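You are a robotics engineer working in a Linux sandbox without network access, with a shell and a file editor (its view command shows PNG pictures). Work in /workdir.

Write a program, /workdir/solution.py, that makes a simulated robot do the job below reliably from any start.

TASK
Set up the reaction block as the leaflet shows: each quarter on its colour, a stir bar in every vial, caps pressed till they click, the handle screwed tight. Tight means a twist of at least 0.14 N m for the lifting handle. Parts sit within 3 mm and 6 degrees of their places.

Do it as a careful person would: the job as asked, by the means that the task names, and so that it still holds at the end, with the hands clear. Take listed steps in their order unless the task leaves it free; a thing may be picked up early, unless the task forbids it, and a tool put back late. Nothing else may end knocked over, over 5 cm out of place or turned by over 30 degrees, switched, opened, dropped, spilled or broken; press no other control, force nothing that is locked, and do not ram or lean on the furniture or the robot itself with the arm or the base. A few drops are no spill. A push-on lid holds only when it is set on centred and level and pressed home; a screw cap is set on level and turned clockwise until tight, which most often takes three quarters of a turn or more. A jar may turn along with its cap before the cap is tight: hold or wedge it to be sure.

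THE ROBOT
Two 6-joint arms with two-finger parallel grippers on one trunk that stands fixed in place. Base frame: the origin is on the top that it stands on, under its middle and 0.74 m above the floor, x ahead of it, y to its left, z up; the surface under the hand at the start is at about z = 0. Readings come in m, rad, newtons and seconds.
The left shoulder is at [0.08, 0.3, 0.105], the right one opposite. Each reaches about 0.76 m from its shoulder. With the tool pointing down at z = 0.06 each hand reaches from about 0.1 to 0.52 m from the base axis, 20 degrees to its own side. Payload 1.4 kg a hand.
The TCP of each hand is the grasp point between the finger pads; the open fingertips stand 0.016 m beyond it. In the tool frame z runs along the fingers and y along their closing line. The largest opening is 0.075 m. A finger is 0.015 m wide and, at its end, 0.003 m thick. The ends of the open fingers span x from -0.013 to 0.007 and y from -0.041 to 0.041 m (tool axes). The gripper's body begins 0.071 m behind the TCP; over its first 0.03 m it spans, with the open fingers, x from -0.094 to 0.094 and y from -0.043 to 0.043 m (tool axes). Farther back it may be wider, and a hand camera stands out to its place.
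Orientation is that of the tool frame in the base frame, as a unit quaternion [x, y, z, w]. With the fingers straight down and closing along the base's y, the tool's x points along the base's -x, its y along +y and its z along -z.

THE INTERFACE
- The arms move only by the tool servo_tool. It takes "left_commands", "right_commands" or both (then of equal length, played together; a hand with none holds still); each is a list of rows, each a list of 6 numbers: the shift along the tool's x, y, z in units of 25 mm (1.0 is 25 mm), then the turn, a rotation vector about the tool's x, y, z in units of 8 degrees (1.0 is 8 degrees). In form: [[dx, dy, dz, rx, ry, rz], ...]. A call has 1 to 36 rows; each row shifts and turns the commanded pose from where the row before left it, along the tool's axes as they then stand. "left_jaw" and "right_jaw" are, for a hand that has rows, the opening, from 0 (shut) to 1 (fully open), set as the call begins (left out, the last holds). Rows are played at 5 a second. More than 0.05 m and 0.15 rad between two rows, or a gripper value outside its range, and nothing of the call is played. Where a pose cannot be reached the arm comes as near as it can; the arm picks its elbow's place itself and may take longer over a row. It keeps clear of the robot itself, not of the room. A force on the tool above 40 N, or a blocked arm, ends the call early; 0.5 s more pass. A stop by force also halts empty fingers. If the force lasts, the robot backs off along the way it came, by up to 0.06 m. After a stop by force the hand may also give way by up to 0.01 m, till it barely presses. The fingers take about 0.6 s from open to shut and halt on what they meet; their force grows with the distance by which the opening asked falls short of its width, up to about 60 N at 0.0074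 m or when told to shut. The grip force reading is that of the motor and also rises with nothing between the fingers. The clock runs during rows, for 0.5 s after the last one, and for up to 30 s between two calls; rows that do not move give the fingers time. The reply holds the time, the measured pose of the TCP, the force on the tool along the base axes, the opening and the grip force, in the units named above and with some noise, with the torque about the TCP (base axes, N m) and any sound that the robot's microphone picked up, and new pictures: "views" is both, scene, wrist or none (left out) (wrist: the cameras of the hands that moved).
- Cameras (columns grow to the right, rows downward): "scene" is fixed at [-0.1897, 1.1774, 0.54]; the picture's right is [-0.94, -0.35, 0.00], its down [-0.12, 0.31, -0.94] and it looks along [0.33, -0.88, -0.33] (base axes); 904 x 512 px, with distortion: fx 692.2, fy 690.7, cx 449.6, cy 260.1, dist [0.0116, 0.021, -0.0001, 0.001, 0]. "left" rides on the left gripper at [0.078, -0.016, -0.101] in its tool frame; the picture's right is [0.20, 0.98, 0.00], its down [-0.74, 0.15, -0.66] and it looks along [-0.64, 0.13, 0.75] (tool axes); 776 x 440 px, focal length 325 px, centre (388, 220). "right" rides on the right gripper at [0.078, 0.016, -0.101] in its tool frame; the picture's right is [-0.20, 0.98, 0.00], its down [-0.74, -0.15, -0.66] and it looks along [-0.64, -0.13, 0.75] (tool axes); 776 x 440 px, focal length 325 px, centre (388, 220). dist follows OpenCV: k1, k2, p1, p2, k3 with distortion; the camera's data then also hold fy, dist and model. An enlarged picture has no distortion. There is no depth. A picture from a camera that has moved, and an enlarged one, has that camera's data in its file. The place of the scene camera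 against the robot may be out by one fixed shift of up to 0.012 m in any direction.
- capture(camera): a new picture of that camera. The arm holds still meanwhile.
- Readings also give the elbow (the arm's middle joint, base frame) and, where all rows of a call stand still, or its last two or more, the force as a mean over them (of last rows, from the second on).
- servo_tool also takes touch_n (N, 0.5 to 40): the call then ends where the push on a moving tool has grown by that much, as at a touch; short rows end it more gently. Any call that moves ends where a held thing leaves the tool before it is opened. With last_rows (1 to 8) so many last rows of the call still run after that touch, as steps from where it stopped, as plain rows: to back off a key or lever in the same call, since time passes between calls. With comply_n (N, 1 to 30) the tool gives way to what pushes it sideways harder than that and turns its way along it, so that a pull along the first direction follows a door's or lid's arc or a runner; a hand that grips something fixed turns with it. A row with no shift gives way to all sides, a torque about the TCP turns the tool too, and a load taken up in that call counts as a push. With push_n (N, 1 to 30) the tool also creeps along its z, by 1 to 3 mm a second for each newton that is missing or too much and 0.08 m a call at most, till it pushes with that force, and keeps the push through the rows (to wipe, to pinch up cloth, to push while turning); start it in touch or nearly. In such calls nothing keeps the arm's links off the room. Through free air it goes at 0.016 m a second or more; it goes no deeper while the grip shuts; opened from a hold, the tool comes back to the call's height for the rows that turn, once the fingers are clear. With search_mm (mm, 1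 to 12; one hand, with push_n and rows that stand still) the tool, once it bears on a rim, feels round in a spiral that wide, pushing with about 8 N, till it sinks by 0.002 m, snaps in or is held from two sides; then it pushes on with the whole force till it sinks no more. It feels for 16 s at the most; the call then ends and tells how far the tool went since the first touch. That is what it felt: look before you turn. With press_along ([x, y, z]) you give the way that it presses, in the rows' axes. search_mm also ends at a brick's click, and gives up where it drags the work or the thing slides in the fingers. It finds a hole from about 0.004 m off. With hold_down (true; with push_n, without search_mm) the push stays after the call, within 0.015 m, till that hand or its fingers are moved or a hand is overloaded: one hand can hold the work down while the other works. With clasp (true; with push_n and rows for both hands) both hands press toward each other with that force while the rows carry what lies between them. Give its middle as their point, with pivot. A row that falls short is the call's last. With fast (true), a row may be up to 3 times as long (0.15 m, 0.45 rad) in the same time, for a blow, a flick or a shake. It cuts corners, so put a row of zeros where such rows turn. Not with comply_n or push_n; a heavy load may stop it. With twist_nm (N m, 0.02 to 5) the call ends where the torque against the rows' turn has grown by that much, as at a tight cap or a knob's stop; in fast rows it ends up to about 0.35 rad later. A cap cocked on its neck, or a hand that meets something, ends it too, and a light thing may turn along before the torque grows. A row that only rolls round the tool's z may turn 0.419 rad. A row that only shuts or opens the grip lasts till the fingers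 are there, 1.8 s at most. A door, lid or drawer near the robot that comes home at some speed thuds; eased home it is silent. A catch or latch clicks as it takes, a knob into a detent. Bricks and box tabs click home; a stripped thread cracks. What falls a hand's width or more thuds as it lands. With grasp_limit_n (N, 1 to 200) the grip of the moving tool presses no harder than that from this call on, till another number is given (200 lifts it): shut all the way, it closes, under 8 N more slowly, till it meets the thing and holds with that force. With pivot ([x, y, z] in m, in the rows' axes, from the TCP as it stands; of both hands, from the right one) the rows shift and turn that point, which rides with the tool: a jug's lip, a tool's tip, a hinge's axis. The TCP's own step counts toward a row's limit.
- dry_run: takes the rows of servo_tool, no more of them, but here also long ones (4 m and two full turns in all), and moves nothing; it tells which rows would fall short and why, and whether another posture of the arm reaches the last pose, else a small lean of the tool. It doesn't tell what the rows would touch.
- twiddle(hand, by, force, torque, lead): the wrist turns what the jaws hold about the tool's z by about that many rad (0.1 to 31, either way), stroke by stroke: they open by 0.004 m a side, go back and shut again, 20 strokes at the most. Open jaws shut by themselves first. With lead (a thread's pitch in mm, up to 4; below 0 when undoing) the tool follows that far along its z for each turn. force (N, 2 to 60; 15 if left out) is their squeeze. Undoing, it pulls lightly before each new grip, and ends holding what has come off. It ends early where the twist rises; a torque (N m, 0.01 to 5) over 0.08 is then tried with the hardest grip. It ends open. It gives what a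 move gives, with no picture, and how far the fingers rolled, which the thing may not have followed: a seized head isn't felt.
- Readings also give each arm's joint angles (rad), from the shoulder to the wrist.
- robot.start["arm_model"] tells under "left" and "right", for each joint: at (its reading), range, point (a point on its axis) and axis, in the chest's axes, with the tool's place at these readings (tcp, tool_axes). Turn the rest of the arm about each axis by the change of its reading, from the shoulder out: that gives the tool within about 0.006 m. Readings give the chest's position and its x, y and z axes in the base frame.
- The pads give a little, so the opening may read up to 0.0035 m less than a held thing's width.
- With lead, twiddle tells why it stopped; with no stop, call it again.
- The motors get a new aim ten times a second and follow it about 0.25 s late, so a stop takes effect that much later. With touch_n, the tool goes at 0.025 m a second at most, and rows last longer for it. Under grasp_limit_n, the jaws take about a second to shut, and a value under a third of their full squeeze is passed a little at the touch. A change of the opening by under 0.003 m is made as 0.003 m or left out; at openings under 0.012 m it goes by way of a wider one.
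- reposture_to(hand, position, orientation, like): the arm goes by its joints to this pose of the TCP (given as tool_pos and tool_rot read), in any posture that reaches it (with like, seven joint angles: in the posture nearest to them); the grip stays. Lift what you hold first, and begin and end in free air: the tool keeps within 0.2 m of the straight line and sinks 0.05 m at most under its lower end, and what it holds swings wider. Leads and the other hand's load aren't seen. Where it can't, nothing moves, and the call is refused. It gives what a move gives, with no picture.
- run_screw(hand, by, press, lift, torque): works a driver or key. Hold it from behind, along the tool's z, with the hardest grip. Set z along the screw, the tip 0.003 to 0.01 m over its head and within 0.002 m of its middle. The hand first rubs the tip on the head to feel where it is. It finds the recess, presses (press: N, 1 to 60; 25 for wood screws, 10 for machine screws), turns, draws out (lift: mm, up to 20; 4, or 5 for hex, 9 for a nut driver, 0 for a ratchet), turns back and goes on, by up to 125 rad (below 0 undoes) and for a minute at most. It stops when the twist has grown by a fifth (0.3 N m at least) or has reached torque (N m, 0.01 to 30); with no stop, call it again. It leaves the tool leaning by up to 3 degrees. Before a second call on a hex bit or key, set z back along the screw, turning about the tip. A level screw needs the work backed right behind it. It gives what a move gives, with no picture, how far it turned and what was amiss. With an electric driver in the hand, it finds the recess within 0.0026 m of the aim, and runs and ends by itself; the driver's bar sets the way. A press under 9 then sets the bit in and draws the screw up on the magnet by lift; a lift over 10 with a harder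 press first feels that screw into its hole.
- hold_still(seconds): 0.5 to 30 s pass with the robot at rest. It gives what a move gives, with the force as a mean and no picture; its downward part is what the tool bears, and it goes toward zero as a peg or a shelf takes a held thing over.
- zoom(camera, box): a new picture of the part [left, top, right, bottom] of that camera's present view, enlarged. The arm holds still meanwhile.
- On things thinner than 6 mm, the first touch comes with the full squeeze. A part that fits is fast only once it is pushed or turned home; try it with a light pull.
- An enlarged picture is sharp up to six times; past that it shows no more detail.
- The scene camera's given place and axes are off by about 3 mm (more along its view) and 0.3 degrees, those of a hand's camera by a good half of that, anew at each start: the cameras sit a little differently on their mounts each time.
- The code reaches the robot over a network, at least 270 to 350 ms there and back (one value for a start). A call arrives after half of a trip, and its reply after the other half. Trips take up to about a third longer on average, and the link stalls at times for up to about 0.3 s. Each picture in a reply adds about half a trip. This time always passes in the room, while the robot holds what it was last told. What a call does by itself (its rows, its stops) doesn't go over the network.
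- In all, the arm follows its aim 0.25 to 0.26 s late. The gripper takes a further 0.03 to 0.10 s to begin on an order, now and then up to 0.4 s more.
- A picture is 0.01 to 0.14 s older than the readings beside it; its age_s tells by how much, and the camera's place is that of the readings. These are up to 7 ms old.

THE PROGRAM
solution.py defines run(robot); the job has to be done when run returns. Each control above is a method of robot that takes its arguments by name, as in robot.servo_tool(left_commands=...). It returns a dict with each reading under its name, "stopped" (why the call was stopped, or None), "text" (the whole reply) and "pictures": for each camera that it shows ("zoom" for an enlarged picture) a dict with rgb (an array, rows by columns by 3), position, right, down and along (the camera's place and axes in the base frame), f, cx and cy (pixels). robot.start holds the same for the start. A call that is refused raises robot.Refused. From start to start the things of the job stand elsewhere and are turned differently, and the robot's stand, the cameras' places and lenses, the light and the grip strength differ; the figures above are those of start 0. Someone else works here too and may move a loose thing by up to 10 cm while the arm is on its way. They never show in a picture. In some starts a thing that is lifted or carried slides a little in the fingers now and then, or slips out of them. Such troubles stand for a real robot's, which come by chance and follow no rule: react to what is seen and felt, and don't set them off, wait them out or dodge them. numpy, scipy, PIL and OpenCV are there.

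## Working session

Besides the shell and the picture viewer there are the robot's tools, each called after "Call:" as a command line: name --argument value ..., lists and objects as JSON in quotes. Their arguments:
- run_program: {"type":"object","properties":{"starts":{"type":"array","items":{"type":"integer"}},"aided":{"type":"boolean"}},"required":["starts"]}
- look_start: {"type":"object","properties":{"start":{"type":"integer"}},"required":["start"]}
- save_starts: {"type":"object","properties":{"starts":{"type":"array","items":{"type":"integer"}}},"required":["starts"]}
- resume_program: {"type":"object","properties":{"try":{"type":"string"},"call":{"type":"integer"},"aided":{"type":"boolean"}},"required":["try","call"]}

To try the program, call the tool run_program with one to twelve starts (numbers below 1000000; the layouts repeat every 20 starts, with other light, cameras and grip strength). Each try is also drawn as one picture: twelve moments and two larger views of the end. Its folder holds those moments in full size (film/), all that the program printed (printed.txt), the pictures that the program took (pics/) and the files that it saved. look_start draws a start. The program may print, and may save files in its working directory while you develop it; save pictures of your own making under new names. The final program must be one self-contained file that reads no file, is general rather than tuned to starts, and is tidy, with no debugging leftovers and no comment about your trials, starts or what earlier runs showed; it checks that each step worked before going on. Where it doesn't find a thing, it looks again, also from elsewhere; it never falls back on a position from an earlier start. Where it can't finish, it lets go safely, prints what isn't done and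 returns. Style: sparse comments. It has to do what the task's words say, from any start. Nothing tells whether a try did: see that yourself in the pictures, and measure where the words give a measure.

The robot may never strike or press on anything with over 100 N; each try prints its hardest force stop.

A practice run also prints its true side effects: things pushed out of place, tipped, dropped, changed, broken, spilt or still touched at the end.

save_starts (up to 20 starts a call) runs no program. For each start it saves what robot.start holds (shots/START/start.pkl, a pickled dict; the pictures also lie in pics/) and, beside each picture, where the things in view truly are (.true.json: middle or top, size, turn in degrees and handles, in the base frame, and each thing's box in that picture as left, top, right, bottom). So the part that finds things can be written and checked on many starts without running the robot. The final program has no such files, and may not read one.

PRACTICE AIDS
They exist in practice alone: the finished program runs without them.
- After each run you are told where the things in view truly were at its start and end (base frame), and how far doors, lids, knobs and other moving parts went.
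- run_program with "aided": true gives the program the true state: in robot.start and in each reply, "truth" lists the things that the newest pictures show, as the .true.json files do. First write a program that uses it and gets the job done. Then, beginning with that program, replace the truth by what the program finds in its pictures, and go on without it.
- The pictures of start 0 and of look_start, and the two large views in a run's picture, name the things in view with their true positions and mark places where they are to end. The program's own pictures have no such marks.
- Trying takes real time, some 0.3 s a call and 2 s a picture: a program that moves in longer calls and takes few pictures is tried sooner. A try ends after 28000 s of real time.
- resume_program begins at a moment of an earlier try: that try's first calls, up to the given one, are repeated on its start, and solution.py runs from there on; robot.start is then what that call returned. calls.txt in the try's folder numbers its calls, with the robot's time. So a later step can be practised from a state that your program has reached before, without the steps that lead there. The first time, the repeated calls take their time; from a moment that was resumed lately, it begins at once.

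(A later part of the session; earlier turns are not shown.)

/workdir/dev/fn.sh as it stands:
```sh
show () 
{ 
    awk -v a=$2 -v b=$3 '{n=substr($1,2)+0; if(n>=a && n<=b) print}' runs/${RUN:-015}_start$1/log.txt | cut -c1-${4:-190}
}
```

Call:
run_program --starts '[0,1,2,3,4,5,6,7,8,9,10,11]' --aided true

```text
start 0: the program ran to its end; ended at 1394 s after 638 calls; force stops 0; side effects: none; picture: runs/015_start0/film.png
truly, at the start (base frame, m): round stirrer middle [0.219, 0.023, 0.059], turned -89.0 degrees; insulating ring middle [0.378, 0.38, 0.019], turned 174.0 degrees; red quarter block middle [0.366, 0.207, 0.023], turned -11.0 degrees; glass vial middle [0.391, -0.124, 0.037], turned -117.0 degrees; yellow quarter block middle [0.186, 0.416, 0.023], turned -96.0 degrees; glass vial middle [0.199, -0.431, 0.031], turned -9.0 degrees; green quarter block middle [0.19, 0.19, 0.023], turned -90.0 degrees; glass vial middle [0.291, -0.43, 0.031], turned 143.0 degrees; blue quarter block middle [0.243, 0.304, 0.023], turned -95.0 degrees; glass vial middle [0.232, -0.351, 0.037], turned -89.0 degrees; temperature probe middle [0.264, 0.159, 0.056], turned -90.0 degrees; vial cap middle [0.224, -0.166, 0.012], turned 123.0 degrees; vial cap middle [0.135, -0.245, 0.011], turned -152.0 degrees; lifting handle middle [0.265, 0.23, 0.043], turned -90.0 degrees; block board middle [0.27, 0.28, 0.018], turned -90.0 degrees; vial board middle [0.27, -0.24, 0.007], turned -90.0 degrees
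truly, at the end (base frame, m): round stirrer middle [0.219, 0.023, 0.059], turned -89.0 degrees; insulating ring middle [0.241, 0.023, 0.08], turned 102.0 degrees; red quarter block middle [0.274, -0.009, 0.089], turned -89.0 degrees; glass vial middle [0.268, 0.05, 0.108], turned 128.0 degrees; yellow quarter block middle [0.273, 0.056, 0.089], turned 1.0 degrees; glass vial middle [0.215, 0.049, 0.108], turned -43.0 degrees; green quarter block middle [0.209, 0.054, 0.089], turned 91.0 degrees; glass vial middle [0.216, -0.005, 0.108], turned -141.0 degrees; blue quarter block middle [0.211, -0.01, 0.089], turned -179.0 degrees; glass vial middle [0.268, -0.003, 0.108], turned -25.0 degrees; short stir bar middle [0.214, -0.004, 0.084], turned 99.0 degrees; temperature probe middle [0.252, -0.03, 0.127], turned -82.0 degrees; vial cap middle [0.268, -0.003, 0.137], turned -165.0 degrees; vial cap middle [0.215, 0.049, 0.137], turned 149.0 degrees; vial cap middle [0.216, -0.005, 0.137], turned 150.0 degrees; vial cap middle [0.268, 0.05, 0.137], turned -66.0 degrees

start 1: the program ran to its end; ended at 1555 s after 695 calls; force stops 0; side effects: none; picture: runs/015_start1/film.png
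truly, at the start (base frame, m): round stirrer middle [0.326, 0.12, 0.059], turned -90.0 degrees; insulating ring middle [0.418, 0.448, 0.02], turned -90.0 degrees; red quarter block middle [0.46, 0.307, 0.023], turned 116.0 degrees; short stir bar middle [0.285, -0.035, 0.018], turned -90.0 degrees; yellow quarter block middle [0.252, 0.521, 0.023], turned 159.0 degrees; glass vial middle [0.245, -0.225, 0.037], turned 119.0 degrees; short stir bar middle [0.285, -0.105, 0.018], turned -90.0 degrees; green quarter block middle [0.225, 0.25, 0.021], turned -170.0 degrees; glass vial middle [0.199, -0.128, 0.013], turned -86.0 degrees; blue quarter block middle [0.251, 0.374, 0.023], turned 15.0 degrees; glass vial middle [0.489, -0.195, 0.037], turned 44.0 degrees; temperature probe middle [0.364, 0.26, 0.056], turned -90.0 degrees; vial cap middle [0.354, -0.303, 0.009], turned -133.0 degrees; vial cap middle [0.29, -0.293, 0.011], turned -73.0 degrees; vial cap middle [0.421, -0.245, 0.012], turned 130.0 degrees; lifting handle middle [0.383, 0.304, 0.043], turned 45.0 degrees
truly, at the end (base frame, m): round stirrer middle [0.325, 0.12, 0.059], turned -90.0 degrees; insulating ring middle [0.348, 0.119, 0.08], turned -140.0 degrees; red quarter block middle [0.379, 0.089, 0.089], turned -90.0 degrees; glass vial middle [0.374, 0.147, 0.108], turned -162.0 degrees; yellow quarter block middle [0.379, 0.152, 0.089], turned 0.0 degrees; glass vial middle [0.322, 0.146, 0.108], turned 148.0 degrees; short stir bar middle [0.378, 0.145, 0.084], turned -142.0 degrees; green quarter block middle [0.317, 0.152, 0.089], turned 90.0 degrees; glass vial middle [0.373, 0.094, 0.108], turned -171.0 degrees; short stir bar middle [0.375, 0.096, 0.084], turned -7.0 degrees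; blue quarter block middle [0.321, 0.383, 0.041], turned -63.0 degrees; glass vial middle [0.488, -0.195, 0.037], turned 44.0 degrees; temperature probe middle [0.357, 0.068, 0.127], turned -110.0 degrees; vial cap middle [0.374, 0.147, 0.137], turned -119.0 degrees; vial cap middle [0.373, 0.094, 0.137], turned 101.0 degrees; vial cap middle [0.322, 0.146, 0.137], turned -118.0 degrees

start 2: the program ran to its end; ended at 1295 s after 612 calls; force stops 0; side effects: none; picture: runs/015_start2/film.png
truly, at the start (base frame, m): round stirrer middle [0.316, 0.126, 0.059], turned -95.0 degrees; insulating ring middle [0.472, 0.501, 0.019], turned 93.0 degrees; red quarter block middle [0.44, 0.31, 0.023], turned -59.0 degrees; glass vial middle [0.496, -0.034, 0.037], turned 28.0 degrees; short stir bar middle [0.285, -0.035, 0.018], turned -90.0 degrees; yellow quarter block middle [0.247, 0.504, 0.023], turned 71.0 degrees; glass vial middle [0.397, -0.249, 0.037], turned 140.0 degrees; short stir bar middle [0.285, -0.105, 0.018], turned -90.0 degrees; green quarter block middle [0.29, 0.29, 0.023], turned -90.0 degrees; glass vial middle [0.365, -0.329, 0.031], turned 0.0 degrees; short stir bar middle [0.285, -0.175, 0.018], turned -90.0 degrees; blue quarter block middle [0.285, 0.385, 0.023], turned -90.0 degrees; glass vial middle [0.479, -0.324, 0.031], turned 72.0 degrees; short stir bar middle [0.285, -0.245, 0.018], turned -90.0 degrees; temperature probe middle [0.364, 0.259, 0.056], turned -90.0 degrees; vial cap middle [0.357, -0.002, 0.012], turned -107.0 degrees
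truly, at the end (base frame, m): round stirrer middle [0.316, 0.126, 0.059], turned -95.0 degrees; insulating ring middle [0.339, 0.124, 0.08], turned 31.0 degrees; red quarter block middle [0.367, 0.09, 0.089], turned -95.0 degrees; glass vial middle [0.367, 0.148, 0.108], turned -80.0 degrees; short stir bar middle [0.314, 0.154, 0.084], turned -177.0 degrees; yellow quarter block middle [0.373, 0.153, 0.089], turned -5.0 degrees; glass vial middle [0.314, 0.153, 0.108], turned 172.0 degrees; short stir bar middle [0.368, 0.148, 0.084], turned -175.0 degrees; green quarter block middle [0.309, 0.158, 0.089], turned 85.0 degrees; glass vial middle [0.363, 0.096, 0.108], turned 35.0 degrees; short stir bar middle [0.361, 0.098, 0.084], turned 78.0 degrees; blue quarter block middle [0.304, 0.096, 0.089], turned 175.0 degrees; glass vial middle [0.309, 0.101, 0.108], turned 113.0 degrees; short stir bar middle [0.309, 0.099, 0.084], turned -47.0 degrees; temperature probe middle [0.344, 0.07, 0.127], turned -87.0 degrees; vial cap middle [0.367, 0.148, 0.137], turned 105.0 degrees

start 3: the program ran to its end; ended at 1564 s after 721 calls; force stops 0; side effects: none; picture: runs/015_start3/film.png
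truly, at the start (base frame, m): round stirrer middle [0.267, 0.069, 0.059], turned -91.0 degrees; insulating ring middle [0.38, 0.422, 0.02], turned -23.0 degrees; red quarter block middle [0.4, 0.25, 0.023], turned -90.0 degrees; glass vial middle [0.144, -0.072, 0.013], turned 95.0 degrees; short stir bar middle [0.236, -0.079, 0.018], turned -91.0 degrees; yellow quarter block middle [0.235, 0.43, 0.023], turned -90.0 degrees; glass vial middle [0.281, -0.324, 0.037], turned 167.0 degrees; short stir bar middle [0.234, -0.149, 0.018], turned -91.0 degrees; green quarter block middle [0.24, 0.24, 0.023], turned -90.0 degrees; glass vial middle [0.429, -0.375, 0.013], turned 1.0 degrees; blue quarter block middle [0.235, 0.335, 0.023], turned -90.0 degrees; glass vial middle [0.307, -0.138, 0.037], turned 18.0 degrees; short stir bar middle [0.231, -0.289, 0.018], turned -91.0 degrees; temperature probe middle [0.314, 0.209, 0.056], turned -90.0 degrees; vial cap middle [0.347, -0.073, 0.012], turned 50.0 degrees; vial cap middle [0.267, -0.275, 0.012], turned 78.0 degrees
truly, at the end (base frame, m): round stirrer middle [0.267, 0.069, 0.059], turned -91.0 degrees; insulating ring middle [0.289, 0.068, 0.08], turned -92.0 degrees; red quarter block middle [0.32, 0.037, 0.089], turned -91.0 degrees; glass vial middle [0.315, 0.043, 0.108], turned -158.0 degrees; yellow quarter block middle [0.322, 0.1, 0.089], turned -1.0 degrees; glass vial middle [0.263, 0.095, 0.108], turned 87.0 degrees; green quarter block middle [0.258, 0.1, 0.089], turned 89.0 degrees; glass vial middle [0.264, 0.043, 0.108], turned 162.0 degrees; blue quarter block middle [0.258, 0.037, 0.089], turned 180.0 degrees; glass vial middle [0.317, 0.095, 0.108], turned -85.0 degrees; temperature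 probe middle [0.3, 0.017, 0.127], turned -71.0 degrees; vial cap middle [0.317, 0.095, 0.137], turned -74.0 degrees; vial cap middle [0.313, 0.047, 0.14], turned -48.0 degrees; vial cap middle [0.264, 0.043, 0.137], turned -92.0 degrees; vial cap middle [0.282, 0.079, 0.123], turned 46.0 degrees; lifting handle middle [0.29, 0.069, 0.143], turned -76.0 degrees

start 4: the program ran to its end; ended at 1377 s after 653 calls; force stops 0; side effects: none; picture: runs/015_start4/film.png
truly, at the start (base frame, m): round stirrer middle [0.329, 0.02, 0.059], turned -90.0 degrees; insulating ring middle [0.428, 0.385, 0.02], turned -85.0 degrees; red quarter block middle [0.471, 0.212, 0.023], turned 9.0 degrees; glass vial middle [0.55, -0.282, 0.013], turned 83.0 degrees; yellow quarter block middle [0.256, 0.428, 0.023], turned -141.0 degrees; glass vial middle [0.387, -0.346, 0.037], turned 53.0 degrees; green quarter block middle [0.247, 0.168, 0.023], turned -82.0 degrees; glass vial middle [0.481, -0.324, 0.037], turned -95.0 degrees; blue quarter block middle [0.282, 0.326, 0.023], turned -50.0 degrees; glass vial middle [0.499, -0.416, 0.031], turned -143.0 degrees; temperature probe middle [0.373, 0.156, 0.056], turned -90.0 degrees; vial cap middle [0.353, -0.112, 0.012], turned 140.0 degrees; vial cap middle [0.415, -0.24, 0.012], turned -148.0 degrees; vial cap middle [0.345, -0.271, 0.012], turned -177.0 degrees; vial cap middle [0.374, -0.432, 0.006], turned -65.0 degrees; lifting handle middle [0.374, 0.226, 0.043], turned -90.0 degrees
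truly, at the end (base frame, m): round stirrer middle [0.329, 0.02, 0.059], turned -90.0 degrees; insulating ring middle [0.352, 0.02, 0.08], turned -131.0 degrees; red quarter block middle [0.383, -0.012, 0.089], turned -90.0 degrees; glass vial middle [0.325, -0.005, 0.108], turned 106.0 degrees; short stir bar middle [0.378, 0.045, 0.084], turned 171.0 degrees; yellow quarter block middle [0.384, 0.05, 0.089], turned -1.0 degrees; glass vial middle [0.326, 0.046, 0.108], turned 143.0 degrees; short stir bar middle [0.378, -0.003, 0.084], turned 3.0 degrees; green quarter block middle [0.321, 0.052, 0.089], turned 90.0 degrees; glass vial middle [0.378, 0.045, 0.108], turned -49.0 degrees; short stir bar middle [0.327, -0.002, 0.084], turned -46.0 degrees; blue quarter block middle [0.32, -0.011, 0.089], turned 179.0 degrees; glass vial middle [0.377, -0.006, 0.108], turned 44.0 degrees; short stir bar middle [0.326, 0.049, 0.084], turned 101.0 degrees; temperature probe middle [0.362, -0.032, 0.127], turned -93.0 degrees; vial cap middle [0.378, 0.045, 0.137], turned 16.0 degrees

start 5: the program ran to its end; ended at 1536 s after 767 calls; force stops 0; side effects: none; picture: runs/015_start5/film.png
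truly, at the start (base frame, m): round stirrer middle [0.326, 0.02, 0.059], turned -90.0 degrees; insulating ring middle [0.492, 0.364, 0.02], turned 111.0 degrees; red quarter block middle [0.448, 0.209, 0.023], turned -89.0 degrees; glass vial middle [0.541, -0.236, 0.013], turned 99.0 degrees; yellow quarter block middle [0.249, 0.412, 0.023], turned -168.0 degrees; glass vial middle [0.341, -0.275, 0.037], turned -146.0 degrees; short stir bar middle [0.285, -0.205, 0.018], turned -90.0 degrees; green quarter block middle [0.246, 0.185, 0.023], turned -137.0 degrees; glass vial middle [0.386, -0.432, 0.031], turned -1.0 degrees; short stir bar middle [0.285, -0.275, 0.018], turned -90.0 degrees; blue quarter block middle [0.256, 0.308, 0.023], turned 34.0 degrees; glass vial middle [0.253, -0.288, 0.037], turned 102.0 degrees; short stir bar middle [0.285, -0.345, 0.018], turned -90.0 degrees; temperature probe middle [0.363, 0.167, 0.056], turned -89.0 degrees; vial cap middle [0.357, -0.093, 0.012], turned 83.0 degrees; vial cap middle [0.245, -0.2, 0.012], turned 96.0 degrees
truly, at the end (base frame, m): round stirrer middle [0.326, 0.02, 0.059], turned -90.0 degrees; insulating ring middle [0.348, 0.021, 0.08], turned 63.0 degrees; red quarter block middle [0.379, -0.012, 0.089], turned -90.0 degrees; glass vial middle [0.322, -0.005, 0.108], turned 101.0 degrees; short stir bar middle [0.376, 0.052, 0.084], turned 165.0 degrees; yellow quarter block middle [0.379, 0.051, 0.089], turned 0.0 degrees; glass vial middle [0.322, 0.046, 0.108], turned -130.0 degrees; short stir bar middle [0.319, 0.046, 0.084], turned -96.0 degrees; green quarter block middle [0.317, 0.052, 0.089], turned 90.0 degrees; glass vial middle [0.374, -0.006, 0.108], turned 36.0 degrees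; short stir bar middle [0.374, -0.006, 0.084], turned -161.0 degrees; blue quarter block middle [0.317, -0.011, 0.089], turned 180.0 degrees; glass vial middle [0.374, 0.046, 0.108], turned 71.0 degrees; short stir bar middle [0.319, -0.006, 0.084], turned -48.0 degrees; temperature probe middle [0.358, -0.033, 0.127], turned -133.0 degrees; vial cap middle [0.322, -0.005, 0.137], turned 37.0 degrees

start 6: the program ran to its end; ended at 1313 s after 671 calls; force stops 0; side effects: none; picture: runs/015_start6/film.png
truly, at the start (base frame, m): round stirrer middle [0.311, 0.081, 0.059], turned -88.0 degrees; insulating ring middle [0.472, 0.438, 0.019], turned 61.0 degrees; red quarter block middle [0.45, 0.25, 0.023], turned -90.0 degrees; glass vial middle [0.458, -0.066, 0.037], turned -88.0 degrees; yellow quarter block middle [0.285, 0.43, 0.023], turned -90.0 degrees; glass vial middle [0.26, -0.284, 0.037], turned -40.0 degrees; short stir bar middle [0.291, -0.143, 0.018], turned -88.0 degrees; green quarter block middle [0.29, 0.24, 0.023], turned -90.0 degrees; glass vial middle [0.253, -0.358, 0.031], turned -45.0 degrees; short stir bar middle [0.294, -0.213, 0.018], turned -88.0 degrees; blue quarter block middle [0.285, 0.335, 0.023], turned -90.0 degrees; glass vial middle [0.391, -0.266, 0.037], turned 121.0 degrees; short stir bar middle [0.297, -0.283, 0.018], turned -88.0 degrees; temperature probe middle [0.364, 0.209, 0.056], turned -90.0 degrees; vial cap middle [0.39, -0.151, 0.012], turned 91.0 degrees; vial cap middle [0.323, -0.368, 0.006], turned 162.0 degrees
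truly, at the end (base frame, m): round stirrer middle [0.311, 0.081, 0.059], turned -88.0 degrees; insulating ring middle [0.333, 0.082, 0.08], turned 13.0 degrees; red quarter block middle [0.365, 0.05, 0.089], turned -89.0 degrees; glass vial middle [0.359, 0.108, 0.108], turned -162.0 degrees; yellow quarter block middle [0.364, 0.114, 0.089], turned 2.0 degrees; glass vial middle [0.361, 0.056, 0.108], turned 132.0 degrees; short stir bar middle [0.362, 0.11, 0.084], turned 179.0 degrees; green quarter block middle [0.301, 0.113, 0.089], turned 92.0 degrees; glass vial middle [0.306, 0.108, 0.108], turned -118.0 degrees; blue quarter block middle [0.303, 0.049, 0.089], turned -178.0 degrees; glass vial middle [0.308, 0.055, 0.108], turned 166.0 degrees; temperature probe middle [0.345, 0.028, 0.127], turned -75.0 degrees; vial cap middle [0.359, 0.108, 0.137], turned 23.0 degrees; vial cap middle [0.306, 0.108, 0.137], turned 99.0 degrees; vial cap middle [0.361, 0.056, 0.137], turned 167.0 degrees; vial cap middle [0.308, 0.055, 0.137], turned -54.0 degrees

start 7: the program ran to its end; ended at 1345 s after 624 calls; force stops 0; side effects: none; picture: runs/015_start7/film.png
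truly, at the start (base frame, m): round stirrer middle [0.31, 0.121, 0.059], turned -98.0 degrees; insulating ring middle [0.463, 0.47, 0.02], turned 156.0 degrees; red quarter block middle [0.45, 0.303, 0.023], turned 52.0 degrees; glass vial middle [0.445, -0.034, 0.037], turned -90.0 degrees; short stir bar middle [0.275, -0.034, 0.018], turned -90.0 degrees; yellow quarter block middle [0.242, 0.499, 0.023], turned 166.0 degrees; glass vial middle [0.404, -0.128, 0.037], turned -169.0 degrees; short stir bar middle [0.276, -0.104, 0.018], turned -90.0 degrees; green quarter block middle [0.29, 0.29, 0.023], turned -90.0 degrees; glass vial middle [0.448, -0.317, 0.031], turned 3.0 degrees; blue quarter block middle [0.248, 0.387, 0.023], turned -145.0 degrees; glass vial middle [0.358, -0.152, 0.037], turned 78.0 degrees; temperature probe middle [0.364, 0.259, 0.056], turned -90.0 degrees; vial cap middle [0.372, -0.021, 0.012], turned 34.0 degrees; vial cap middle [0.48, -0.165, 0.012], turned 50.0 degrees; vial cap middle [0.337, -0.281, 0.012], turned -22.0 degrees
truly, at the end (base frame, m): round stirrer middle [0.31, 0.121, 0.059], turned -98.0 degrees; insulating ring middle [0.332, 0.118, 0.08], turned 96.0 degrees; red quarter block middle [0.359, 0.083, 0.089], turned -98.0 degrees; glass vial middle [0.362, 0.14, 0.108], turned 158.0 degrees; short stir bar middle [0.31, 0.15, 0.084], turned -125.0 degrees; yellow quarter block middle [0.368, 0.145, 0.089], turned -8.0 degrees; glass vial middle [0.354, 0.089, 0.108], turned 4.0 degrees; short stir bar middle [0.362, 0.142, 0.084], turned -167.0 degrees; green quarter block middle [0.305, 0.154, 0.089], turned 82.0 degrees; glass vial middle [0.302, 0.095, 0.108], turned 38.0 degrees; short stir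 bar middle [0.297, 0.093, 0.084], turned -61.0 degrees; blue quarter block middle [0.297, 0.09, 0.089], turned 173.0 degrees; glass vial middle [0.31, 0.147, 0.108], turned 105.0 degrees; short stir bar middle [0.355, 0.09, 0.084], turned -96.0 degrees; temperature probe middle [0.335, 0.064, 0.127], turned -95.0 degrees; vial cap middle [0.362, 0.14, 0.137], turned 60.0 degrees

start 8: the program ran to its end; ended at 1387 s after 647 calls; force stops 0; side effects: none; picture: runs/015_start8/film.png
truly, at the start (base frame, m): round stirrer middle [0.321, 0.116, 0.059], turned -87.0 degrees; insulating ring middle [0.408, 0.531, 0.02], turned 89.0 degrees; red quarter block middle [0.431, 0.307, 0.023], turned 85.0 degrees; glass vial middle [0.498, -0.03, 0.037], turned -98.0 degrees; short stir bar middle [0.285, -0.035, 0.018], turned -90.0 degrees; yellow quarter block middle [0.237, 0.511, 0.023], turned 11.0 degrees; glass vial middle [0.486, -0.091, 0.037], turned 115.0 degrees; green quarter block middle [0.29, 0.29, 0.023], turned -90.0 degrees; glass vial middle [0.254, -0.331, 0.031], turned 158.0 degrees; blue quarter block middle [0.285, 0.385, 0.023], turned -90.0 degrees; glass vial middle [0.319, -0.284, 0.037], turned 115.0 degrees; short stir bar middle [0.285, -0.245, 0.018], turned -90.0 degrees; temperature probe middle [0.364, 0.259, 0.056], turned -90.0 degrees; vial cap middle [0.462, -0.32, 0.006], turned 52.0 degrees; vial cap middle [0.375, -0.187, 0.012], turned -146.0 degrees; vial cap middle [0.389, -0.298, 0.01], turned -162.0 degrees
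truly, at the end (base frame, m): round stirrer middle [0.321, 0.116, 0.059], turned -87.0 degrees; insulating ring middle [0.343, 0.117, 0.08], turned 21.0 degrees; red quarter block middle [0.376, 0.088, 0.089], turned -87.0 degrees; glass vial middle [0.315, 0.141, 0.108], turned -110.0 degrees; short stir bar middle [0.369, 0.147, 0.084], turned -169.0 degrees; yellow quarter block middle [0.373, 0.15, 0.089], turned 4.0 degrees; glass vial middle [0.369, 0.144, 0.108], turned 55.0 degrees; short stir bar middle [0.313, 0.143, 0.084], turned -129.0 degrees; green quarter block middle [0.309, 0.146, 0.089], turned 94.0 degrees; glass vial middle [0.371, 0.093, 0.108], turned 4.0 degrees; short stir bar middle [0.37, 0.092, 0.084], turned -6.0 degrees; blue quarter block middle [0.313, 0.084, 0.089], turned -176.0 degrees; glass vial middle [0.318, 0.09, 0.108], turned 162.0 degrees; short stir bar middle [0.318, 0.092, 0.084], turned -40.0 degrees; temperature probe middle [0.357, 0.066, 0.127], turned -83.0 degrees; vial cap middle [0.369, 0.144, 0.137], turned -54.0 degrees

start 9: the program ran to its end; ended at 1378 s after 673 calls; force stops 0; side effects: none; picture: runs/015_start9/film.png
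truly, at the start (base frame, m): round stirrer middle [0.326, 0.12, 0.059], turned -90.0 degrees; insulating ring middle [0.475, 0.436, 0.02], turned 89.0 degrees; red quarter block middle [0.452, 0.296, 0.023], turned -124.0 degrees; glass vial middle [0.484, -0.046, 0.037], turned 30.0 degrees; yellow quarter block middle [0.252, 0.504, 0.023], turned 179.0 degrees; glass vial middle [0.475, -0.146, 0.037], turned 119.0 degrees; short stir bar middle [0.285, -0.105, 0.018], turned -90.0 degrees; green quarter block middle [0.236, 0.263, 0.023], turned 60.0 degrees; short stir bar middle [0.285, -0.175, 0.018], turned -90.0 degrees; blue quarter block middle [0.257, 0.41, 0.023], turned 15.0 degrees; glass vial middle [0.477, -0.213, 0.037], turned 92.0 degrees; short stir bar middle [0.285, -0.245, 0.018], turned -90.0 degrees; temperature probe middle [0.353, 0.252, 0.056], turned -87.0 degrees; vial cap middle [0.36, -0.205, 0.012], turned -56.0 degrees; vial cap middle [0.416, -0.324, 0.006], turned 177.0 degrees; vial cap middle [0.319, -0.295, 0.011], turned 70.0 degrees
truly, at the end (base frame, m): round stirrer middle [0.326, 0.12, 0.059], turned -90.0 degrees; insulating ring middle [0.348, 0.12, 0.08], turned 40.0 degrees; red quarter block middle [0.38, 0.089, 0.089], turned -91.0 degrees; glass vial middle [0.374, 0.145, 0.108], turned -26.0 degrees; yellow quarter block middle [0.379, 0.151, 0.089], turned 0.0 degrees; glass vial middle [0.322, 0.146, 0.108], turned 143.0 degrees; green quarter block middle [0.317, 0.151, 0.089], turned 90.0 degrees; glass vial middle [0.321, 0.094, 0.108], turned -31.0 degrees; blue quarter block middle [0.316, 0.089, 0.089], turned 179.0 degrees; glass vial middle [0.374, 0.095, 0.108], turned 134.0 degrees; temperature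 probe middle [0.357, 0.068, 0.127], turned -84.0 degrees; vial cap middle [0.374, 0.145, 0.137], turned 87.0 degrees; vial cap middle [0.322, 0.146, 0.137], turned 8.0 degrees; vial cap middle [0.321, 0.094, 0.137], turned -140.0 degrees; vial cap middle [0.374, 0.095, 0.137], turned -76.0 degrees; lifting handle middle [0.348, 0.12, 0.143], turned -79.0 degrees

start 10: the program ran to its end; ended at 1350 s after 633 calls; force stops 0; side effects: none; picture: runs/015_start10/film.png
truly, at the start (base frame, m): round stirrer middle [0.316, 0.174, 0.059], turned -88.0 degrees; insulating ring middle [0.422, 0.523, 0.02], turned 77.0 degrees; red quarter block middle [0.45, 0.35, 0.023], turned -90.0 degrees; glass vial middle [0.549, -0.11, 0.013], turned 93.0 degrees; short stir bar middle [0.285, 0.015, 0.018], turned -90.0 degrees; yellow quarter block middle [0.251, 0.556, 0.023], turned 35.0 degrees; glass vial middle [0.41, -0.272, 0.031], turned 76.0 degrees; short stir bar middle [0.285, -0.055, 0.018], turned -90.0 degrees; green quarter block middle [0.29, 0.34, 0.023], turned -90.0 degrees; blue quarter block middle [0.285, 0.435, 0.023], turned -90.0 degrees; glass vial middle [0.477, -0.014, 0.037], turned 31.0 degrees; temperature probe middle [0.364, 0.309, 0.056], turned -90.0 degrees; vial cap middle [0.33, 0.045, 0.012], turned 98.0 degrees; vial cap middle [0.341, -0.043, 0.012], turned 6.0 degrees; vial cap middle [0.411, -0.138, 0.012], turned 178.0 degrees; vial cap middle [0.292, -0.277, 0.006], turned -84.0 degrees
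truly, at the end (base frame, m): round stirrer middle [0.316, 0.174, 0.059], turned -88.0 degrees; insulating ring middle [0.338, 0.174, 0.08], turned 20.0 degrees; red quarter block middle [0.37, 0.144, 0.089], turned -88.0 degrees; glass vial middle [0.313, 0.148, 0.108], turned 154.0 degrees; short stir bar middle [0.31, 0.197, 0.084], turned -162.0 degrees; yellow quarter block middle [0.368, 0.206, 0.089], turned 2.0 degrees; glass vial middle [0.311, 0.2, 0.108], turned 114.0 degrees; short stir bar middle [0.36, 0.151, 0.084], turned -116.0 degrees; green quarter block middle [0.305, 0.205, 0.089], turned 92.0 degrees; glass vial middle [0.365, 0.149, 0.108], turned 20.0 degrees; short stir bar middle [0.363, 0.198, 0.084], turned -147.0 degrees; blue quarter block middle [0.308, 0.142, 0.089], turned -178.0 degrees; glass vial middle [0.363, 0.2, 0.108], turned -70.0 degrees; short stir bar middle [0.314, 0.149, 0.084], turned -32.0 degrees; temperature probe middle [0.351, 0.122, 0.127], turned -95.0 degrees; vial cap middle [0.363, 0.2, 0.137], turned -36.0 degrees

start 11: the program ran to its end; ended at 1470 s after 705 calls; force stops 0; side effects: none; picture: runs/015_start11/film.png
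truly, at the start (base frame, m): round stirrer middle [0.326, 0.07, 0.059], turned -90.0 degrees; insulating ring middle [0.49, 0.402, 0.02], turned -96.0 degrees; red quarter block middle [0.45, 0.25, 0.023], turned -90.0 degrees; glass vial middle [0.407, -0.101, 0.037], turned 176.0 degrees; short stir bar middle [0.285, -0.085, 0.018], turned -90.0 degrees; yellow quarter block middle [0.285, 0.43, 0.023], turned -90.0 degrees; glass vial middle [0.47, -0.378, 0.013], turned -178.0 degrees; short stir bar middle [0.285, -0.155, 0.018], turned -90.0 degrees; glass vial middle [0.373, -0.285, 0.037], turned 93.0 degrees; short stir bar middle [0.285, -0.225, 0.018], turned -90.0 degrees; glass vial middle [0.266, -0.381, 0.031], turned -30.0 degrees; short stir bar middle [0.285, -0.295, 0.018], turned -90.0 degrees; temperature probe middle [0.364, 0.209, 0.056], turned -90.0 degrees; vial cap middle [0.385, -0.05, 0.012], turned 171.0 degrees; vial cap middle [0.359, -0.215, 0.012], turned 35.0 degrees; vial cap middle [0.491, -0.17, 0.012], turned 70.0 degrees
truly, at the end (base frame, m): round stirrer middle [0.374, 0.09, 0.059], turned -91.0 degrees; insulating ring middle [0.396, 0.09, 0.08], turned -138.0 degrees; red quarter block middle [0.427, 0.058, 0.089], turned -91.0 degrees; glass vial middle [0.423, 0.115, 0.108], turned 80.0 degrees; short stir bar middle [0.369, 0.118, 0.084], turned -173.0 degrees; yellow quarter block middle [0.428, 0.121, 0.089], turned -1.0 degrees; glass vial middle [0.371, 0.065, 0.108], turned -72.0 degrees; short stir bar middle [0.424, 0.114, 0.084], turned -171.0 degrees; green quarter block middle [0.365, 0.122, 0.089], turned 89.0 degrees; glass vial middle [0.422, 0.064, 0.108], turned -79.0 degrees; short stir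 bar middle [0.37, 0.068, 0.084], turned -131.0 degrees; blue quarter block middle [0.365, 0.059, 0.089], turned 179.0 degrees; glass vial middle [0.37, 0.117, 0.108], turned -97.0 degrees; temperature probe middle [0.406, 0.038, 0.127], turned -79.0 degrees; vial cap middle [0.423, 0.115, 0.137], turned 60.0 degrees; vial cap middle [0.37, 0.117, 0.137], turned 107.0 degrees
```

```bash
cd /workdir; for s in 0 1 2 3 4 5 6 7 8 9 10 11; do echo "== $s  snaps $(grep -c 'HEARD.*snap' runs/015_start$s/log.txt) $(tail -n1 runs/015_start$s/log.txt | cut -c1-60)"; grep -E "TROUBLE|GIVEUP|LOST|STOPPED|HEARD|follow holder|Trace" runs/015_start$s/log.txt | grep -v "snap" | grep -v "STOPPED.*torque" | sed 's/ cpu[0-9]*//' | cut -c1-120; done
```

```text
== 0  snaps 4 [638 1394 cpu127] DONE
[64 188] STOPPED stopped in row 5 (left hand): the held thing left the tool; the commanded pose is now the measured one
[64 188] LOST Ring [388.76  377.225  51.202]
== 1  snaps 3 [695 1554 cpu126] DONE
[179 374] HEARD thud
[179 374] STOPPED stopped in row 9 (left hand): the held thing left the tool; the commanded pose is now the measured one
[179 374] LOST Quarter [336.986 360.539 125.404]
[194 416] TROUBLE the grip failed
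[194 416] GIVEUP quarters a part is out of reach
[201 431] TROUBLE a part was not where it had been
[582 1361] TROUBLE a part caught on its seat
[596 1385] TROUBLE a part caught on its seat
[635 1449] TROUBLE the place is out of reach with this grip
== 2  snaps 4 [612 1295 cpu115] DONE
[406 941] STOPPED out of reach: row 1 (row 1: the arm would meet the robot's body; short by 0.005 m and 0.017 rad)
[407 942] STOPPED out of reach: row 1 (row 1: the arm would meet the robot's body; short by 0.011 m and 0.035 rad)
[408 943] STOPPED out of reach: row 1 (row 1: the arm would meet the robot's body; short by 0.011 m and 0.035 rad)
[409 944] STOPPED out of reach: row 1 (row 1: the arm would meet the robot's body; short by 0.005 m and 0.017 rad)
[410 945] STOPPED out of reach: row 1 (row 1: the arm would meet the robot's body; short by 0.009 m and 0.017 rad)
[412 948] TROUBLE the grip failed
[557 1200] STOPPED out of reach: row 3 (row 3: the arm would meet the robot's body; short by 0.012 m and 0.035 rad)
[557 1200] TROUBLE the arm fell short
== 3  snaps 2 [721 1564 cpu197] DONE
[318 761] TROUBLE the grip failed
[324 778] TROUBLE the grip failed
[331 797] TROUBLE the grip failed
[532 1219] TROUBLE a part was not where it had been
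[607 1362] TROUBLE the part slid in the fingers
[632 1405] TROUBLE a part did not come to rest in its seat
[632 1405] GIVEUP caps a part is out of reach
[667 1472] TROUBLE a part did not come to rest in its seat
[667 1472] GIVEUP caps a part is out of reach
== 4  snaps 4 [653 1377 cpu132] DONE
[382 884] TROUBLE a part was not where it had been
[539 1187] TROUBLE the place is out of reach with this grip
== 5  snaps 4 [767 1536 cpu146] DONE
[249 476] TROUBLE a part caught on its seat
[486 1053] STOPPED out of reach: row 2 (row 2: the arm would meet the robot's body; short by 0.013 m and 0.052 rad)
[486 1053] TROUBLE the arm fell short
[487 1054] STOPPED out of reach: row 1 (row 1: the arm would meet the robot's body; short by 0.006 m and 0.035 rad)
[487 1054] TROUBLE the arm fell short
[553 1168] TROUBLE the grip failed
[650 1347] TROUBLE the part slid in the fingers
[667 1375] TROUBLE a part caught on its seat
[683 1402] TROUBLE a part caught on its seat
[704 1434] TROUBLE a part caught on its seat
[706 1437] TROUBLE a part did not go in
== 6  snaps 4 [671 1313 cpu125] DONE
[195 381] TROUBLE a part was not where it had been
== 7  snaps 4 [624 1345 cpu118] DONE
[92 237] TROUBLE the part slid in the fingers
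[492 1110] TROUBLE the place is out of reach with this grip
[563 1238] TROUBLE the grip failed
[566 1246] STOPPED out of reach: row 1 (row 1: the arm would meet the robot's body; short by 0.01 m and 0.017 rad)
[567 1247] STOPPED out of reach: row 1 (row 1: the arm would meet the robot's body; short by 0.011 m and 0.017 rad)
[568 1248] STOPPED out of reach: row 1 (row 1: the arm would meet the robot's body; short by 0.011 m and 0.017 rad)
[569 1249] STOPPED out of reach: row 1 (row 1: the arm would meet the robot's body; short by 0.008 m and 0.017 rad)
[570 1250] STOPPED out of reach: row 1 (row 1: the arm would meet the robot's body; short by 0.01 m and 0.017 rad)
[572 1252] TROUBLE the grip failed
== 8  snaps 4 [647 1386 cpu115] DONE
[360 848] TROUBLE the grip failed
== 9  snaps 4 [673 1377 cpu131] DONE
[86 207] TROUBLE a part was not where it had been
[119 255] STOPPED out of reach: row 2 (row 2: the arm would meet the robot's body; short by 0.003 m and 0.0 rad)
[120 256] STOPPED out of reach: row 1 (row 1: the arm would meet the robot's body; short by 0.01 m and 0.017 rad)
[121 257] STOPPED out of reach: row 1 (row 1: the arm would meet the robot's body; short by 0.007 m and 0.017 rad)
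[122 258] STOPPED out of reach: row 1 (row 1: the arm would meet the robot's body; short by 0.003 m and 0.0 rad)
[123 259] STOPPED out of reach: row 1 (row 1: the arm would meet the robot's body; short by 0.01 m and 0.017 rad)
[125 262] TROUBLE the grip failed
[446 976] STOPPED out of reach: row 1 (row 1: the arm would meet the robot's body; short by 0.006 m and 0.017 rad)
[504 1079] TROUBLE the grip failed
== 10  snaps 4 [633 1350 cpu137] DONE
[105 249] TROUBLE the part slid in the fingers
[318 758] STOPPED out of reach: row 4 (row 4: the arm would meet the robot's body; short by 0.003 m and 0.0 rad)
[320 761] TROUBLE the grip failed
== 11  snaps 4 [705 1470 cpu143] DONE
[374 865] TROUBLE the grip failed
[443 1004] TROUBLE the grip failed
[445 1011] TROUBLE a part had shifted
[471 1062] STOPPED out of reach: row 1 (row 1: the arm would meet the robot's body; short by 0.003 m and 0.017 rad)
[472 1063] STOPPED out of reach: row 1 (row 1: the arm would meet the robot's body; short by 0.01 m and 0.035 rad)
[473 1064] STOPPED out of reach: row 1 (row 1: the arm would meet the robot's body; short by 0.01 m and 0.035 rad)
[474 1065] STOPPED out of reach: row 1 (row 1: the arm would meet the robot's body; short by 0.007 m and 0.017 rad)
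[475 1066] STOPPED out of reach: row 1 (row 1: the arm would meet the robot's body; short by 0.009 m and 0.035 rad)
[477 1068] TROUBLE the grip failed
```

```bash
cd /workdir; . dev/fn.sh; show 3 590 668 170 | sed 's/ cpu[0-9]*//'
```

```text
[592 1328] PLAN Cap orange 2.773 right [ 214.91  -338.98    10.417] tilt 22.5  [261.571  96.132 132.616]
[595 1336] inspect Cap 0.8832 45 [ -1.949   0.563   4.57  -40.792 -26.116  -6.039] TR [55.2 63.2 -2.9] tilt 0/11
[597 1338] inspect Cap 0.814 42 [  1.091  -0.381  -4.138 -13.263  -9.453  -0.047] TR [54.2 63.5  1.2] tilt 0/12
[599 1342] at grasp [0.149 0.24  2.593] [0.149 0.24  2.593] [ 1.7  -2.    3.5   0.11 -0.09 -0.01]
[600 1344] gap 0.0333 0.0338
[604 1357] align 0.7696 611 cam [-6.643  2.086 -2.222 -3.119 -4.775  5.446]
[604 1357] SLID? [np.float64(0.55), np.float64(0.65), np.float64(0.51), np.float64(0.62), np.float64(0.57), np.float64(0.63), np.float64(0.57), np.float64(0.65), n
[604 1357] held 0.581 34 [-1.936  0.479  2.617 -1.448 -0.164 -0.743] TR [ 87.1 -40.2 -39.8] tilt 0/6
[607 1362] align 0.7331 332 cam [ 1.941 -2.072 -0.348  0.282 -4.975 -1.724]
[607 1362] SLID? [np.float64(0.45), np.float64(0.67), np.float64(0.43), np.float64(0.62), np.float64(0.52), np.float64(0.49), np.float64(0.56), np.float64(0.41), n
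[607 1362] held 0.665 31 [  -3.852   -1.356    4.027    8.47  -130.585    3.78 ] TR [53.1  0.6 -6.9] tilt 0/8
[607 1362] line up 0 [-0.052 -0.588 -6.94 ] [ 0.193 -7.348  0.445]
[607 1362] TROUBLE the part slid in the fingers
[610 1366] align 0.8328 347 cam [ 1.39   0.472 -0.506 -2.702  3.505 -2.108]
[610 1366] SLID? [np.float64(0.6), np.float64(0.57), np.float64(0.71), np.float64(0.59), np.float64(0.55), np.float64(0.54), np.float64(0.61), np.float64(0.55), np
[610 1366] held 0.5918 35 [ 0.077  0.145 -0.128 -0.091 -7.404  0.207] TR [ 53.4   0.4 -13.4] tilt 0/1
[610 1366] line up 0 [ 0.359 -0.407 -0.446] [ 0.096 -0.826  0.317]
[611 1366] align 0.8066 337 cam [ 0.085  0.27   0.024 -1.873  1.227  1.216]
[611 1366] SLID? [np.float64(0.6), np.float64(0.58), np.float64(0.63), np.float64(0.62), np.float64(0.53), np.float64(0.55), np.float64(0.55), np.float64(0.57), np
[611 1366] held 0.6278 36 [ 0.221 -0.032  0.216  2.518 26.206  2.045] TR [ 53.2   0.1 -13.3] tilt 0/0
[611 1366] line up 1 [ 0.7   -0.126  1.491] [-0.127  0.58   0.413]
[614 1373] sink 0.0 [0.45  0.886 2.297] [ 0.4   6.2   2.5  -0.05 -0.02 -0.05]
[614 1373] lowered 0.0023
[615 1374] press 4 [-0.926  0.655  1.264] [0.098 0.258 0.14 ] [ 0.6  -0.7   2.3  -0.01 -0.04  0.04] 0.0333
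[616 1375] press 7 [-1.933  0.366  0.198] [-0.032  0.618  0.262] [-0.6   1.3   5.2  -0.06 -0.01  0.01] 0.0333
[617 1377] press 10 [-1.221 -0.041 -0.276] [-0.026  0.361  0.048] [ 0.1   0.3  10.   -0.04  0.09  0.07] 0.0333
[618 1378] press 13 [-0.446 -0.182 -1.909] [0.029 0.062 0.005] [ 0.7   2.1  13.   -0.02  0.12  0.03] 0.0333
[619 1380] press 16 [-0.41  -0.194 -2.347] [ 0.141  0.039 -0.   ] [ 0.2   3.8  16.7  -0.02  0.13  0.01] 0.0333
[620 1381] press 20 [ 0.013  0.137 -4.73 ] [ 0.423 -0.11  -0.169] [-0.3   2.   19.1   0.09  0.08  0.03] 0.0333
[624 1387] align 0.7456 439 cam [-0.559  0.409 -0.008 -3.008 -2.382  0.431]
[624 1387] verify [-1.482 -4.065  3.916] [ 5.77  49.614] [np.float64(0.15), np.float64(0.1), np.float64(0.09), np.float64(0.07), np.float64(0.17), np.float64(0.2)]
[627 1398] align 0.7606 537 cam [ 0.779  0.641  5.612  6.826 -8.764  2.401]
[627 1398] verify [-1.72  -2.459 -1.115] [ 6.167 50.08 ] [np.float64(0.25), np.float64(0.17), np.float64(0.09), np.float64(0.06), np.float64(0.15), np.float64(0.2)
[630 1402] seek 0 None ([0.317, 0.095, 0.137], 0)
[632 1405] seek 1 (array([0.28 , 0.082, 0.127]), np.float64(85.83960489574518), np.float64(0.69)) ([0.317, 0.095, 0.137], 0)
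[632 1405] TROUBLE a part did not come to rest in its seat
[632 1405] PLAN Cap orange inf left [279.965  82.033 127.323] tilt 52.5  [261.066  96.12  132.618]
[632 1405] GIVEUP caps a part is out of reach
[632 1405] PLAN Cap orange 2.4997 right [ 268.81  -272.992   10.237] tilt 22.5  [314.884  44.474 132.368]
[634 1418] inspect Cap 0.8115 48 [ -0.792  -0.6     3.315 -14.762  20.846   0.399] TR [ 48.9 368.5 123.4] tilt 0/1
[636 1421] inspect Cap 0.8955 43 [-0.441  0.263  0.08   5.103 -4.347 -0.048] TR [ 49.3 368.3 123.4] tilt 0/1
[638 1425] at grasp [-0.879 -0.139 -0.683] [-0.879 -0.139 -0.683] [ 0.1   1.2   2.    0.02  0.02 -0.05]
[639 1426] gap 0.0325 0.0338
[642 1434] align 0.75 670 cam [0.492 0.722 0.018 5.188 0.417 6.021]
[642 1434] held 0.6968 28 [-2.317  0.113  2.198 -1.808  1.547 -0.73 ] TR [-25.9  84.3 -59.1] tilt 0/7
[644 1437] align 0.7201 304 cam [-0.83  -2.456 -0.241  2.114 -3.454 -3.924]
[644 1437] held 0.7955 30 [ 0.057  0.061 -0.246  0.028 -4.229  0.018] TR [  2.6  54.8 -16.2] tilt 0/1
[644 1437] line up 0 [-0.671 -1.807  2.387] [-0.173  0.822  0.33 ]
[647 1441] align 0.693 295 cam [-0.075 -0.196  0.006  2.911 -4.698 -0.349]
[647 1441] SLID? [np.float64(0.74), np.float64(0.72), np.float64(0.56), np.float64(0.41), np.float64(0.52), np.float64(0.59), np.float64(0.57), np.float64(0.55), n
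[647 1441] held 0.638 29 [-0.358 -0.058  0.684 -0.662 -0.04  -0.25 ] TR [  3.1  53.4 -10. ] tilt 0/0
[647 1441] line up 1 [-1.222 -0.411 -1.88 ] [ 0.115  0.42  -0.159]
[651 1447] sink 0.0 [0.665 1.243 3.991] [ 3.7   1.8   3.3  -0.11 -0.02 -0.07]
[653 1451] sink 0.0 [0.838 1.334 3.458] [ 3.9   1.7   4.3  -0.11 -0.03  0.  ]
[655 1455] lowered 0.0038
[656 1456] press 4 [0.931 0.239 3.225] [ 0.335 -0.27  -0.089] [-3.5  -1.8   0.2   0.02 -0.03 -0.04] 0.0325
[657 1457] press 7 [ 1.572 -1.037  2.195] [-0.316 -0.285 -0.133] [ 2.    0.3   7.4  -0.1  -0.06  0.03] 0.0325
[658 1459] press 10 [ 0.653 -1.466  1.577] [-0.541 -0.103 -0.08 ] [-0.5   0.   10.4  -0.11 -0.04  0.02] 0.0325
[659 1460] press 13 [-1.463 -0.731 -0.795] [-0.441  0.403 -0.007] [-3.2  -2.6  11.3   0.01 -0.02  0.03] 0.0325
[660 1462] press 16 [-1.463  0.04  -1.754] [-0.148  0.395  0.084] [ 0.    0.8  17.3  -0.15  0.04 -0.01] 0.0325
[661 1463] press 20 [-2.223 -0.887 -4.088] [-0.445  0.633  0.   ] [ 0.5   0.2  18.2  -0.18 -0.01 -0.04] 0.0325
[665 1469] align 0.8337 379 cam [ -0.915   0.973   1.133 -11.083  -2.069   0.104]
[665 1469] verify [-4.237  0.666  3.86 ] [  0.654 -19.776] [np.float64(1.0)] 43 ([0.317, 0.095, 0.137], 0)
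[667 1472] align 0.7826 447 cam [ 0.78   1.118 -0.397  0.564  0.481  2.786]
[667 1472] verify [-4.026  0.382  5.139] [  1.069 -19.714] [np.float64(0.88)] 32 ([0.317, 0.095, 0.137], 0)
[667 1472] TROUBLE a part did not come to rest in its seat
[667 1472] PLAN Cap orange inf left [312.247  47.063 143.518] tilt 52.5  [314.747  44.064 132.368]
[667 1472] GIVEUP caps a part is out of reach
[667 1472] PLAN Cap orange 1.2412 right [ 433.851 -194.772    9.275] tilt 22.5  [263.869  43.047 132.621]
```

```bash
cd /workdir; . dev/fn.sh; show 1 168 204 190 | sed 's/ cpu[0-9]*//'; ls runs/015_start1/shot | awk -F_ '$1>=170 && $1<=203' | tr '\n' ' '; ls runs/015_start3/shot | awk -F_ '$1>=595 && $1<=670' | tr '\n' ' '
```

```text
[168 352] put down 0.003 [-1.182 -1.854  1.808] [ 0.4   0.4   2.3  -0.01  0.12  0.  ]
[169 353] put down 0.006 [-1.368 -1.477  4.808] [-0.7  -1.4   6.5   0.09  0.17 -0.01]
[172 358] PLAN Quarter blue 1.9222 left [302.375 434.58   23.3  ] tilt 15.0  [325.868  88.665  69.608]
[174 363] inspect Quarter 0.806 87 [-1.197 -0.207 -2.628 -4.876 20.1   -0.864] TR [-12.2   2.8   2.5] tilt 0/1
[176 367] at grasp [ 1.187  0.482 -0.702] [ 1.187  0.482 -0.702] [ 0.7   0.8   1.1  -0.04  0.01  0.  ]
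[177 369] gap 0.0119 0.0131
[179 374] HEARD thud
[179 374] STOPPED stopped in row 9 (left hand): the held thing left the tool; the commanded pose is now the measured one
[179 374] LOST Quarter [336.986 360.539 125.404]
[184 380] seek 0 None ([0.317, 0.385, 0.041], 90)
[186 384] seek 1 (array([0.329, 0.383, 0.033]), np.float64(92.20053107438748), np.float64(0.54)) ([0.317, 0.385, 0.041], 90)
[186 384] PLAN Quarter blue 8.4267 left [328.696 382.82   33.103] tilt 45.0 relay [316.021 423.979  30.263]
[188 404] inspect Quarter 0.9084 85 [  0.563  -0.445  -0.531 330.058 182.596  73.937] TR [-12.8   3.7   0.2] tilt 90/89
[190 408] inspect Quarter 0.5982 67 [-0.721  0.836 -1.284  3.255  7.22   8.64 ] TR [-13.2   7.1   2.4] tilt 90/89
[192 413] at grasp [ 4.499 -0.927  7.208] [ 4.499 -0.927  7.208] [-1.2  -2.8   5.2  -0.03  0.04  0.02]
[194 416] TROUBLE the grip failed
[194 416] PLAN Quarter blue inf left [329.022 381.972  32.217] tilt 0.0  [325.868  88.665  69.608]
[194 416] GIVEUP quarters a part is out of reach
[194 416] PLAN Handle black 0.605 left [394.625 298.093  35.956] tilt 22.5  [353.102 114.183 103.256]
[196 423] inspect Handle 0.2306 70 [  0.989   6.643  -0.478  30.98  -20.34   -0.241] TR [  8.1  36.4 -18.5] tilt 82/2
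[199 427] seek 0 None ([0.403, 0.34, 0.017], 82)
[201 431] seek 1 (array([0.414, 0.334, 0.012]), np.float64(82.20642666889201), np.float64(0.9)) ([0.403, 0.34, 0.017], 82)
[201 431] TROUBLE a part was not where it had been
[201 431] PLAN Handle black 2.4357 left [413.923 333.671  11.835] tilt 75.0  [353.102 114.183 103.256]
[203 438] inspect Handle 0.7394 89 [ -1.179   1.31   -5.168  67.965 -30.78   -3.311] TR [-9.7  5.5  7.6] tilt 82/78
0174_inspect.jpg 0184_seek.jpg 0186_seek.jpg 0188_inspect.jpg 0190_inspect.jpg 0196_inspect.jpg 0199_seek.jpg 0201_seek.jpg 0203_inspect.jpg 0595_inspect.jpg 0597_inspect.jpg 0604_register.jpg 0607_register.jpg 0610_register.jpg 0611_register.jpg 0624_verify.jpg 0627_verify.jpg 0630_seek.jpg 0632_seek.jpg 0634_inspect.jpg 0636_inspect.jpg 0642_register.jpg 0644_register.jpg 0647_register.jpg 0665_verify.jpg 0667_verify.jpg 0669_inspect.jpg 
```

```bash
cd /workdir; cat mont.py | head -20; S=runs/015_start3/shot; python mont.py view/m.png 3 620 $S/0597_inspect.jpg $S/0607_register.jpg $S/0611_register.jpg $S/0624_verify.jpg $S/0644_register.jpg $S/0647_register.jpg $S/0665_verify.jpg $S/0667_verify.jpg  $S/0632_seek.jpg
```

```text
import sys
from PIL import Image, ImageDraw
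def mont(out, files, cols=2, w=900):
    ims=[Image.open(f).convert('RGB') for f in files]
    ims=[i.resize((w,int(i.height*w/i.width)),Image.LANCZOS) for i in ims]
    h=max(i.height for i in ims)
    rows=(len(ims)+cols-1)//cols
    M=Image.new('RGB',(w*cols,h*rows))
    for k,i in enumerate(ims):
        ImageDraw.Draw(i).text((4,4),files[k].split('/')[-1],fill=(255,255,0))
        M.paste(i,((k%cols)*w,(k//cols)*h))
    M.save(out)
if __name__=='__main__':
    mont(sys.argv[1],sys.argv[4:],int(sys.argv[2]),int(sys.argv[3]))
```

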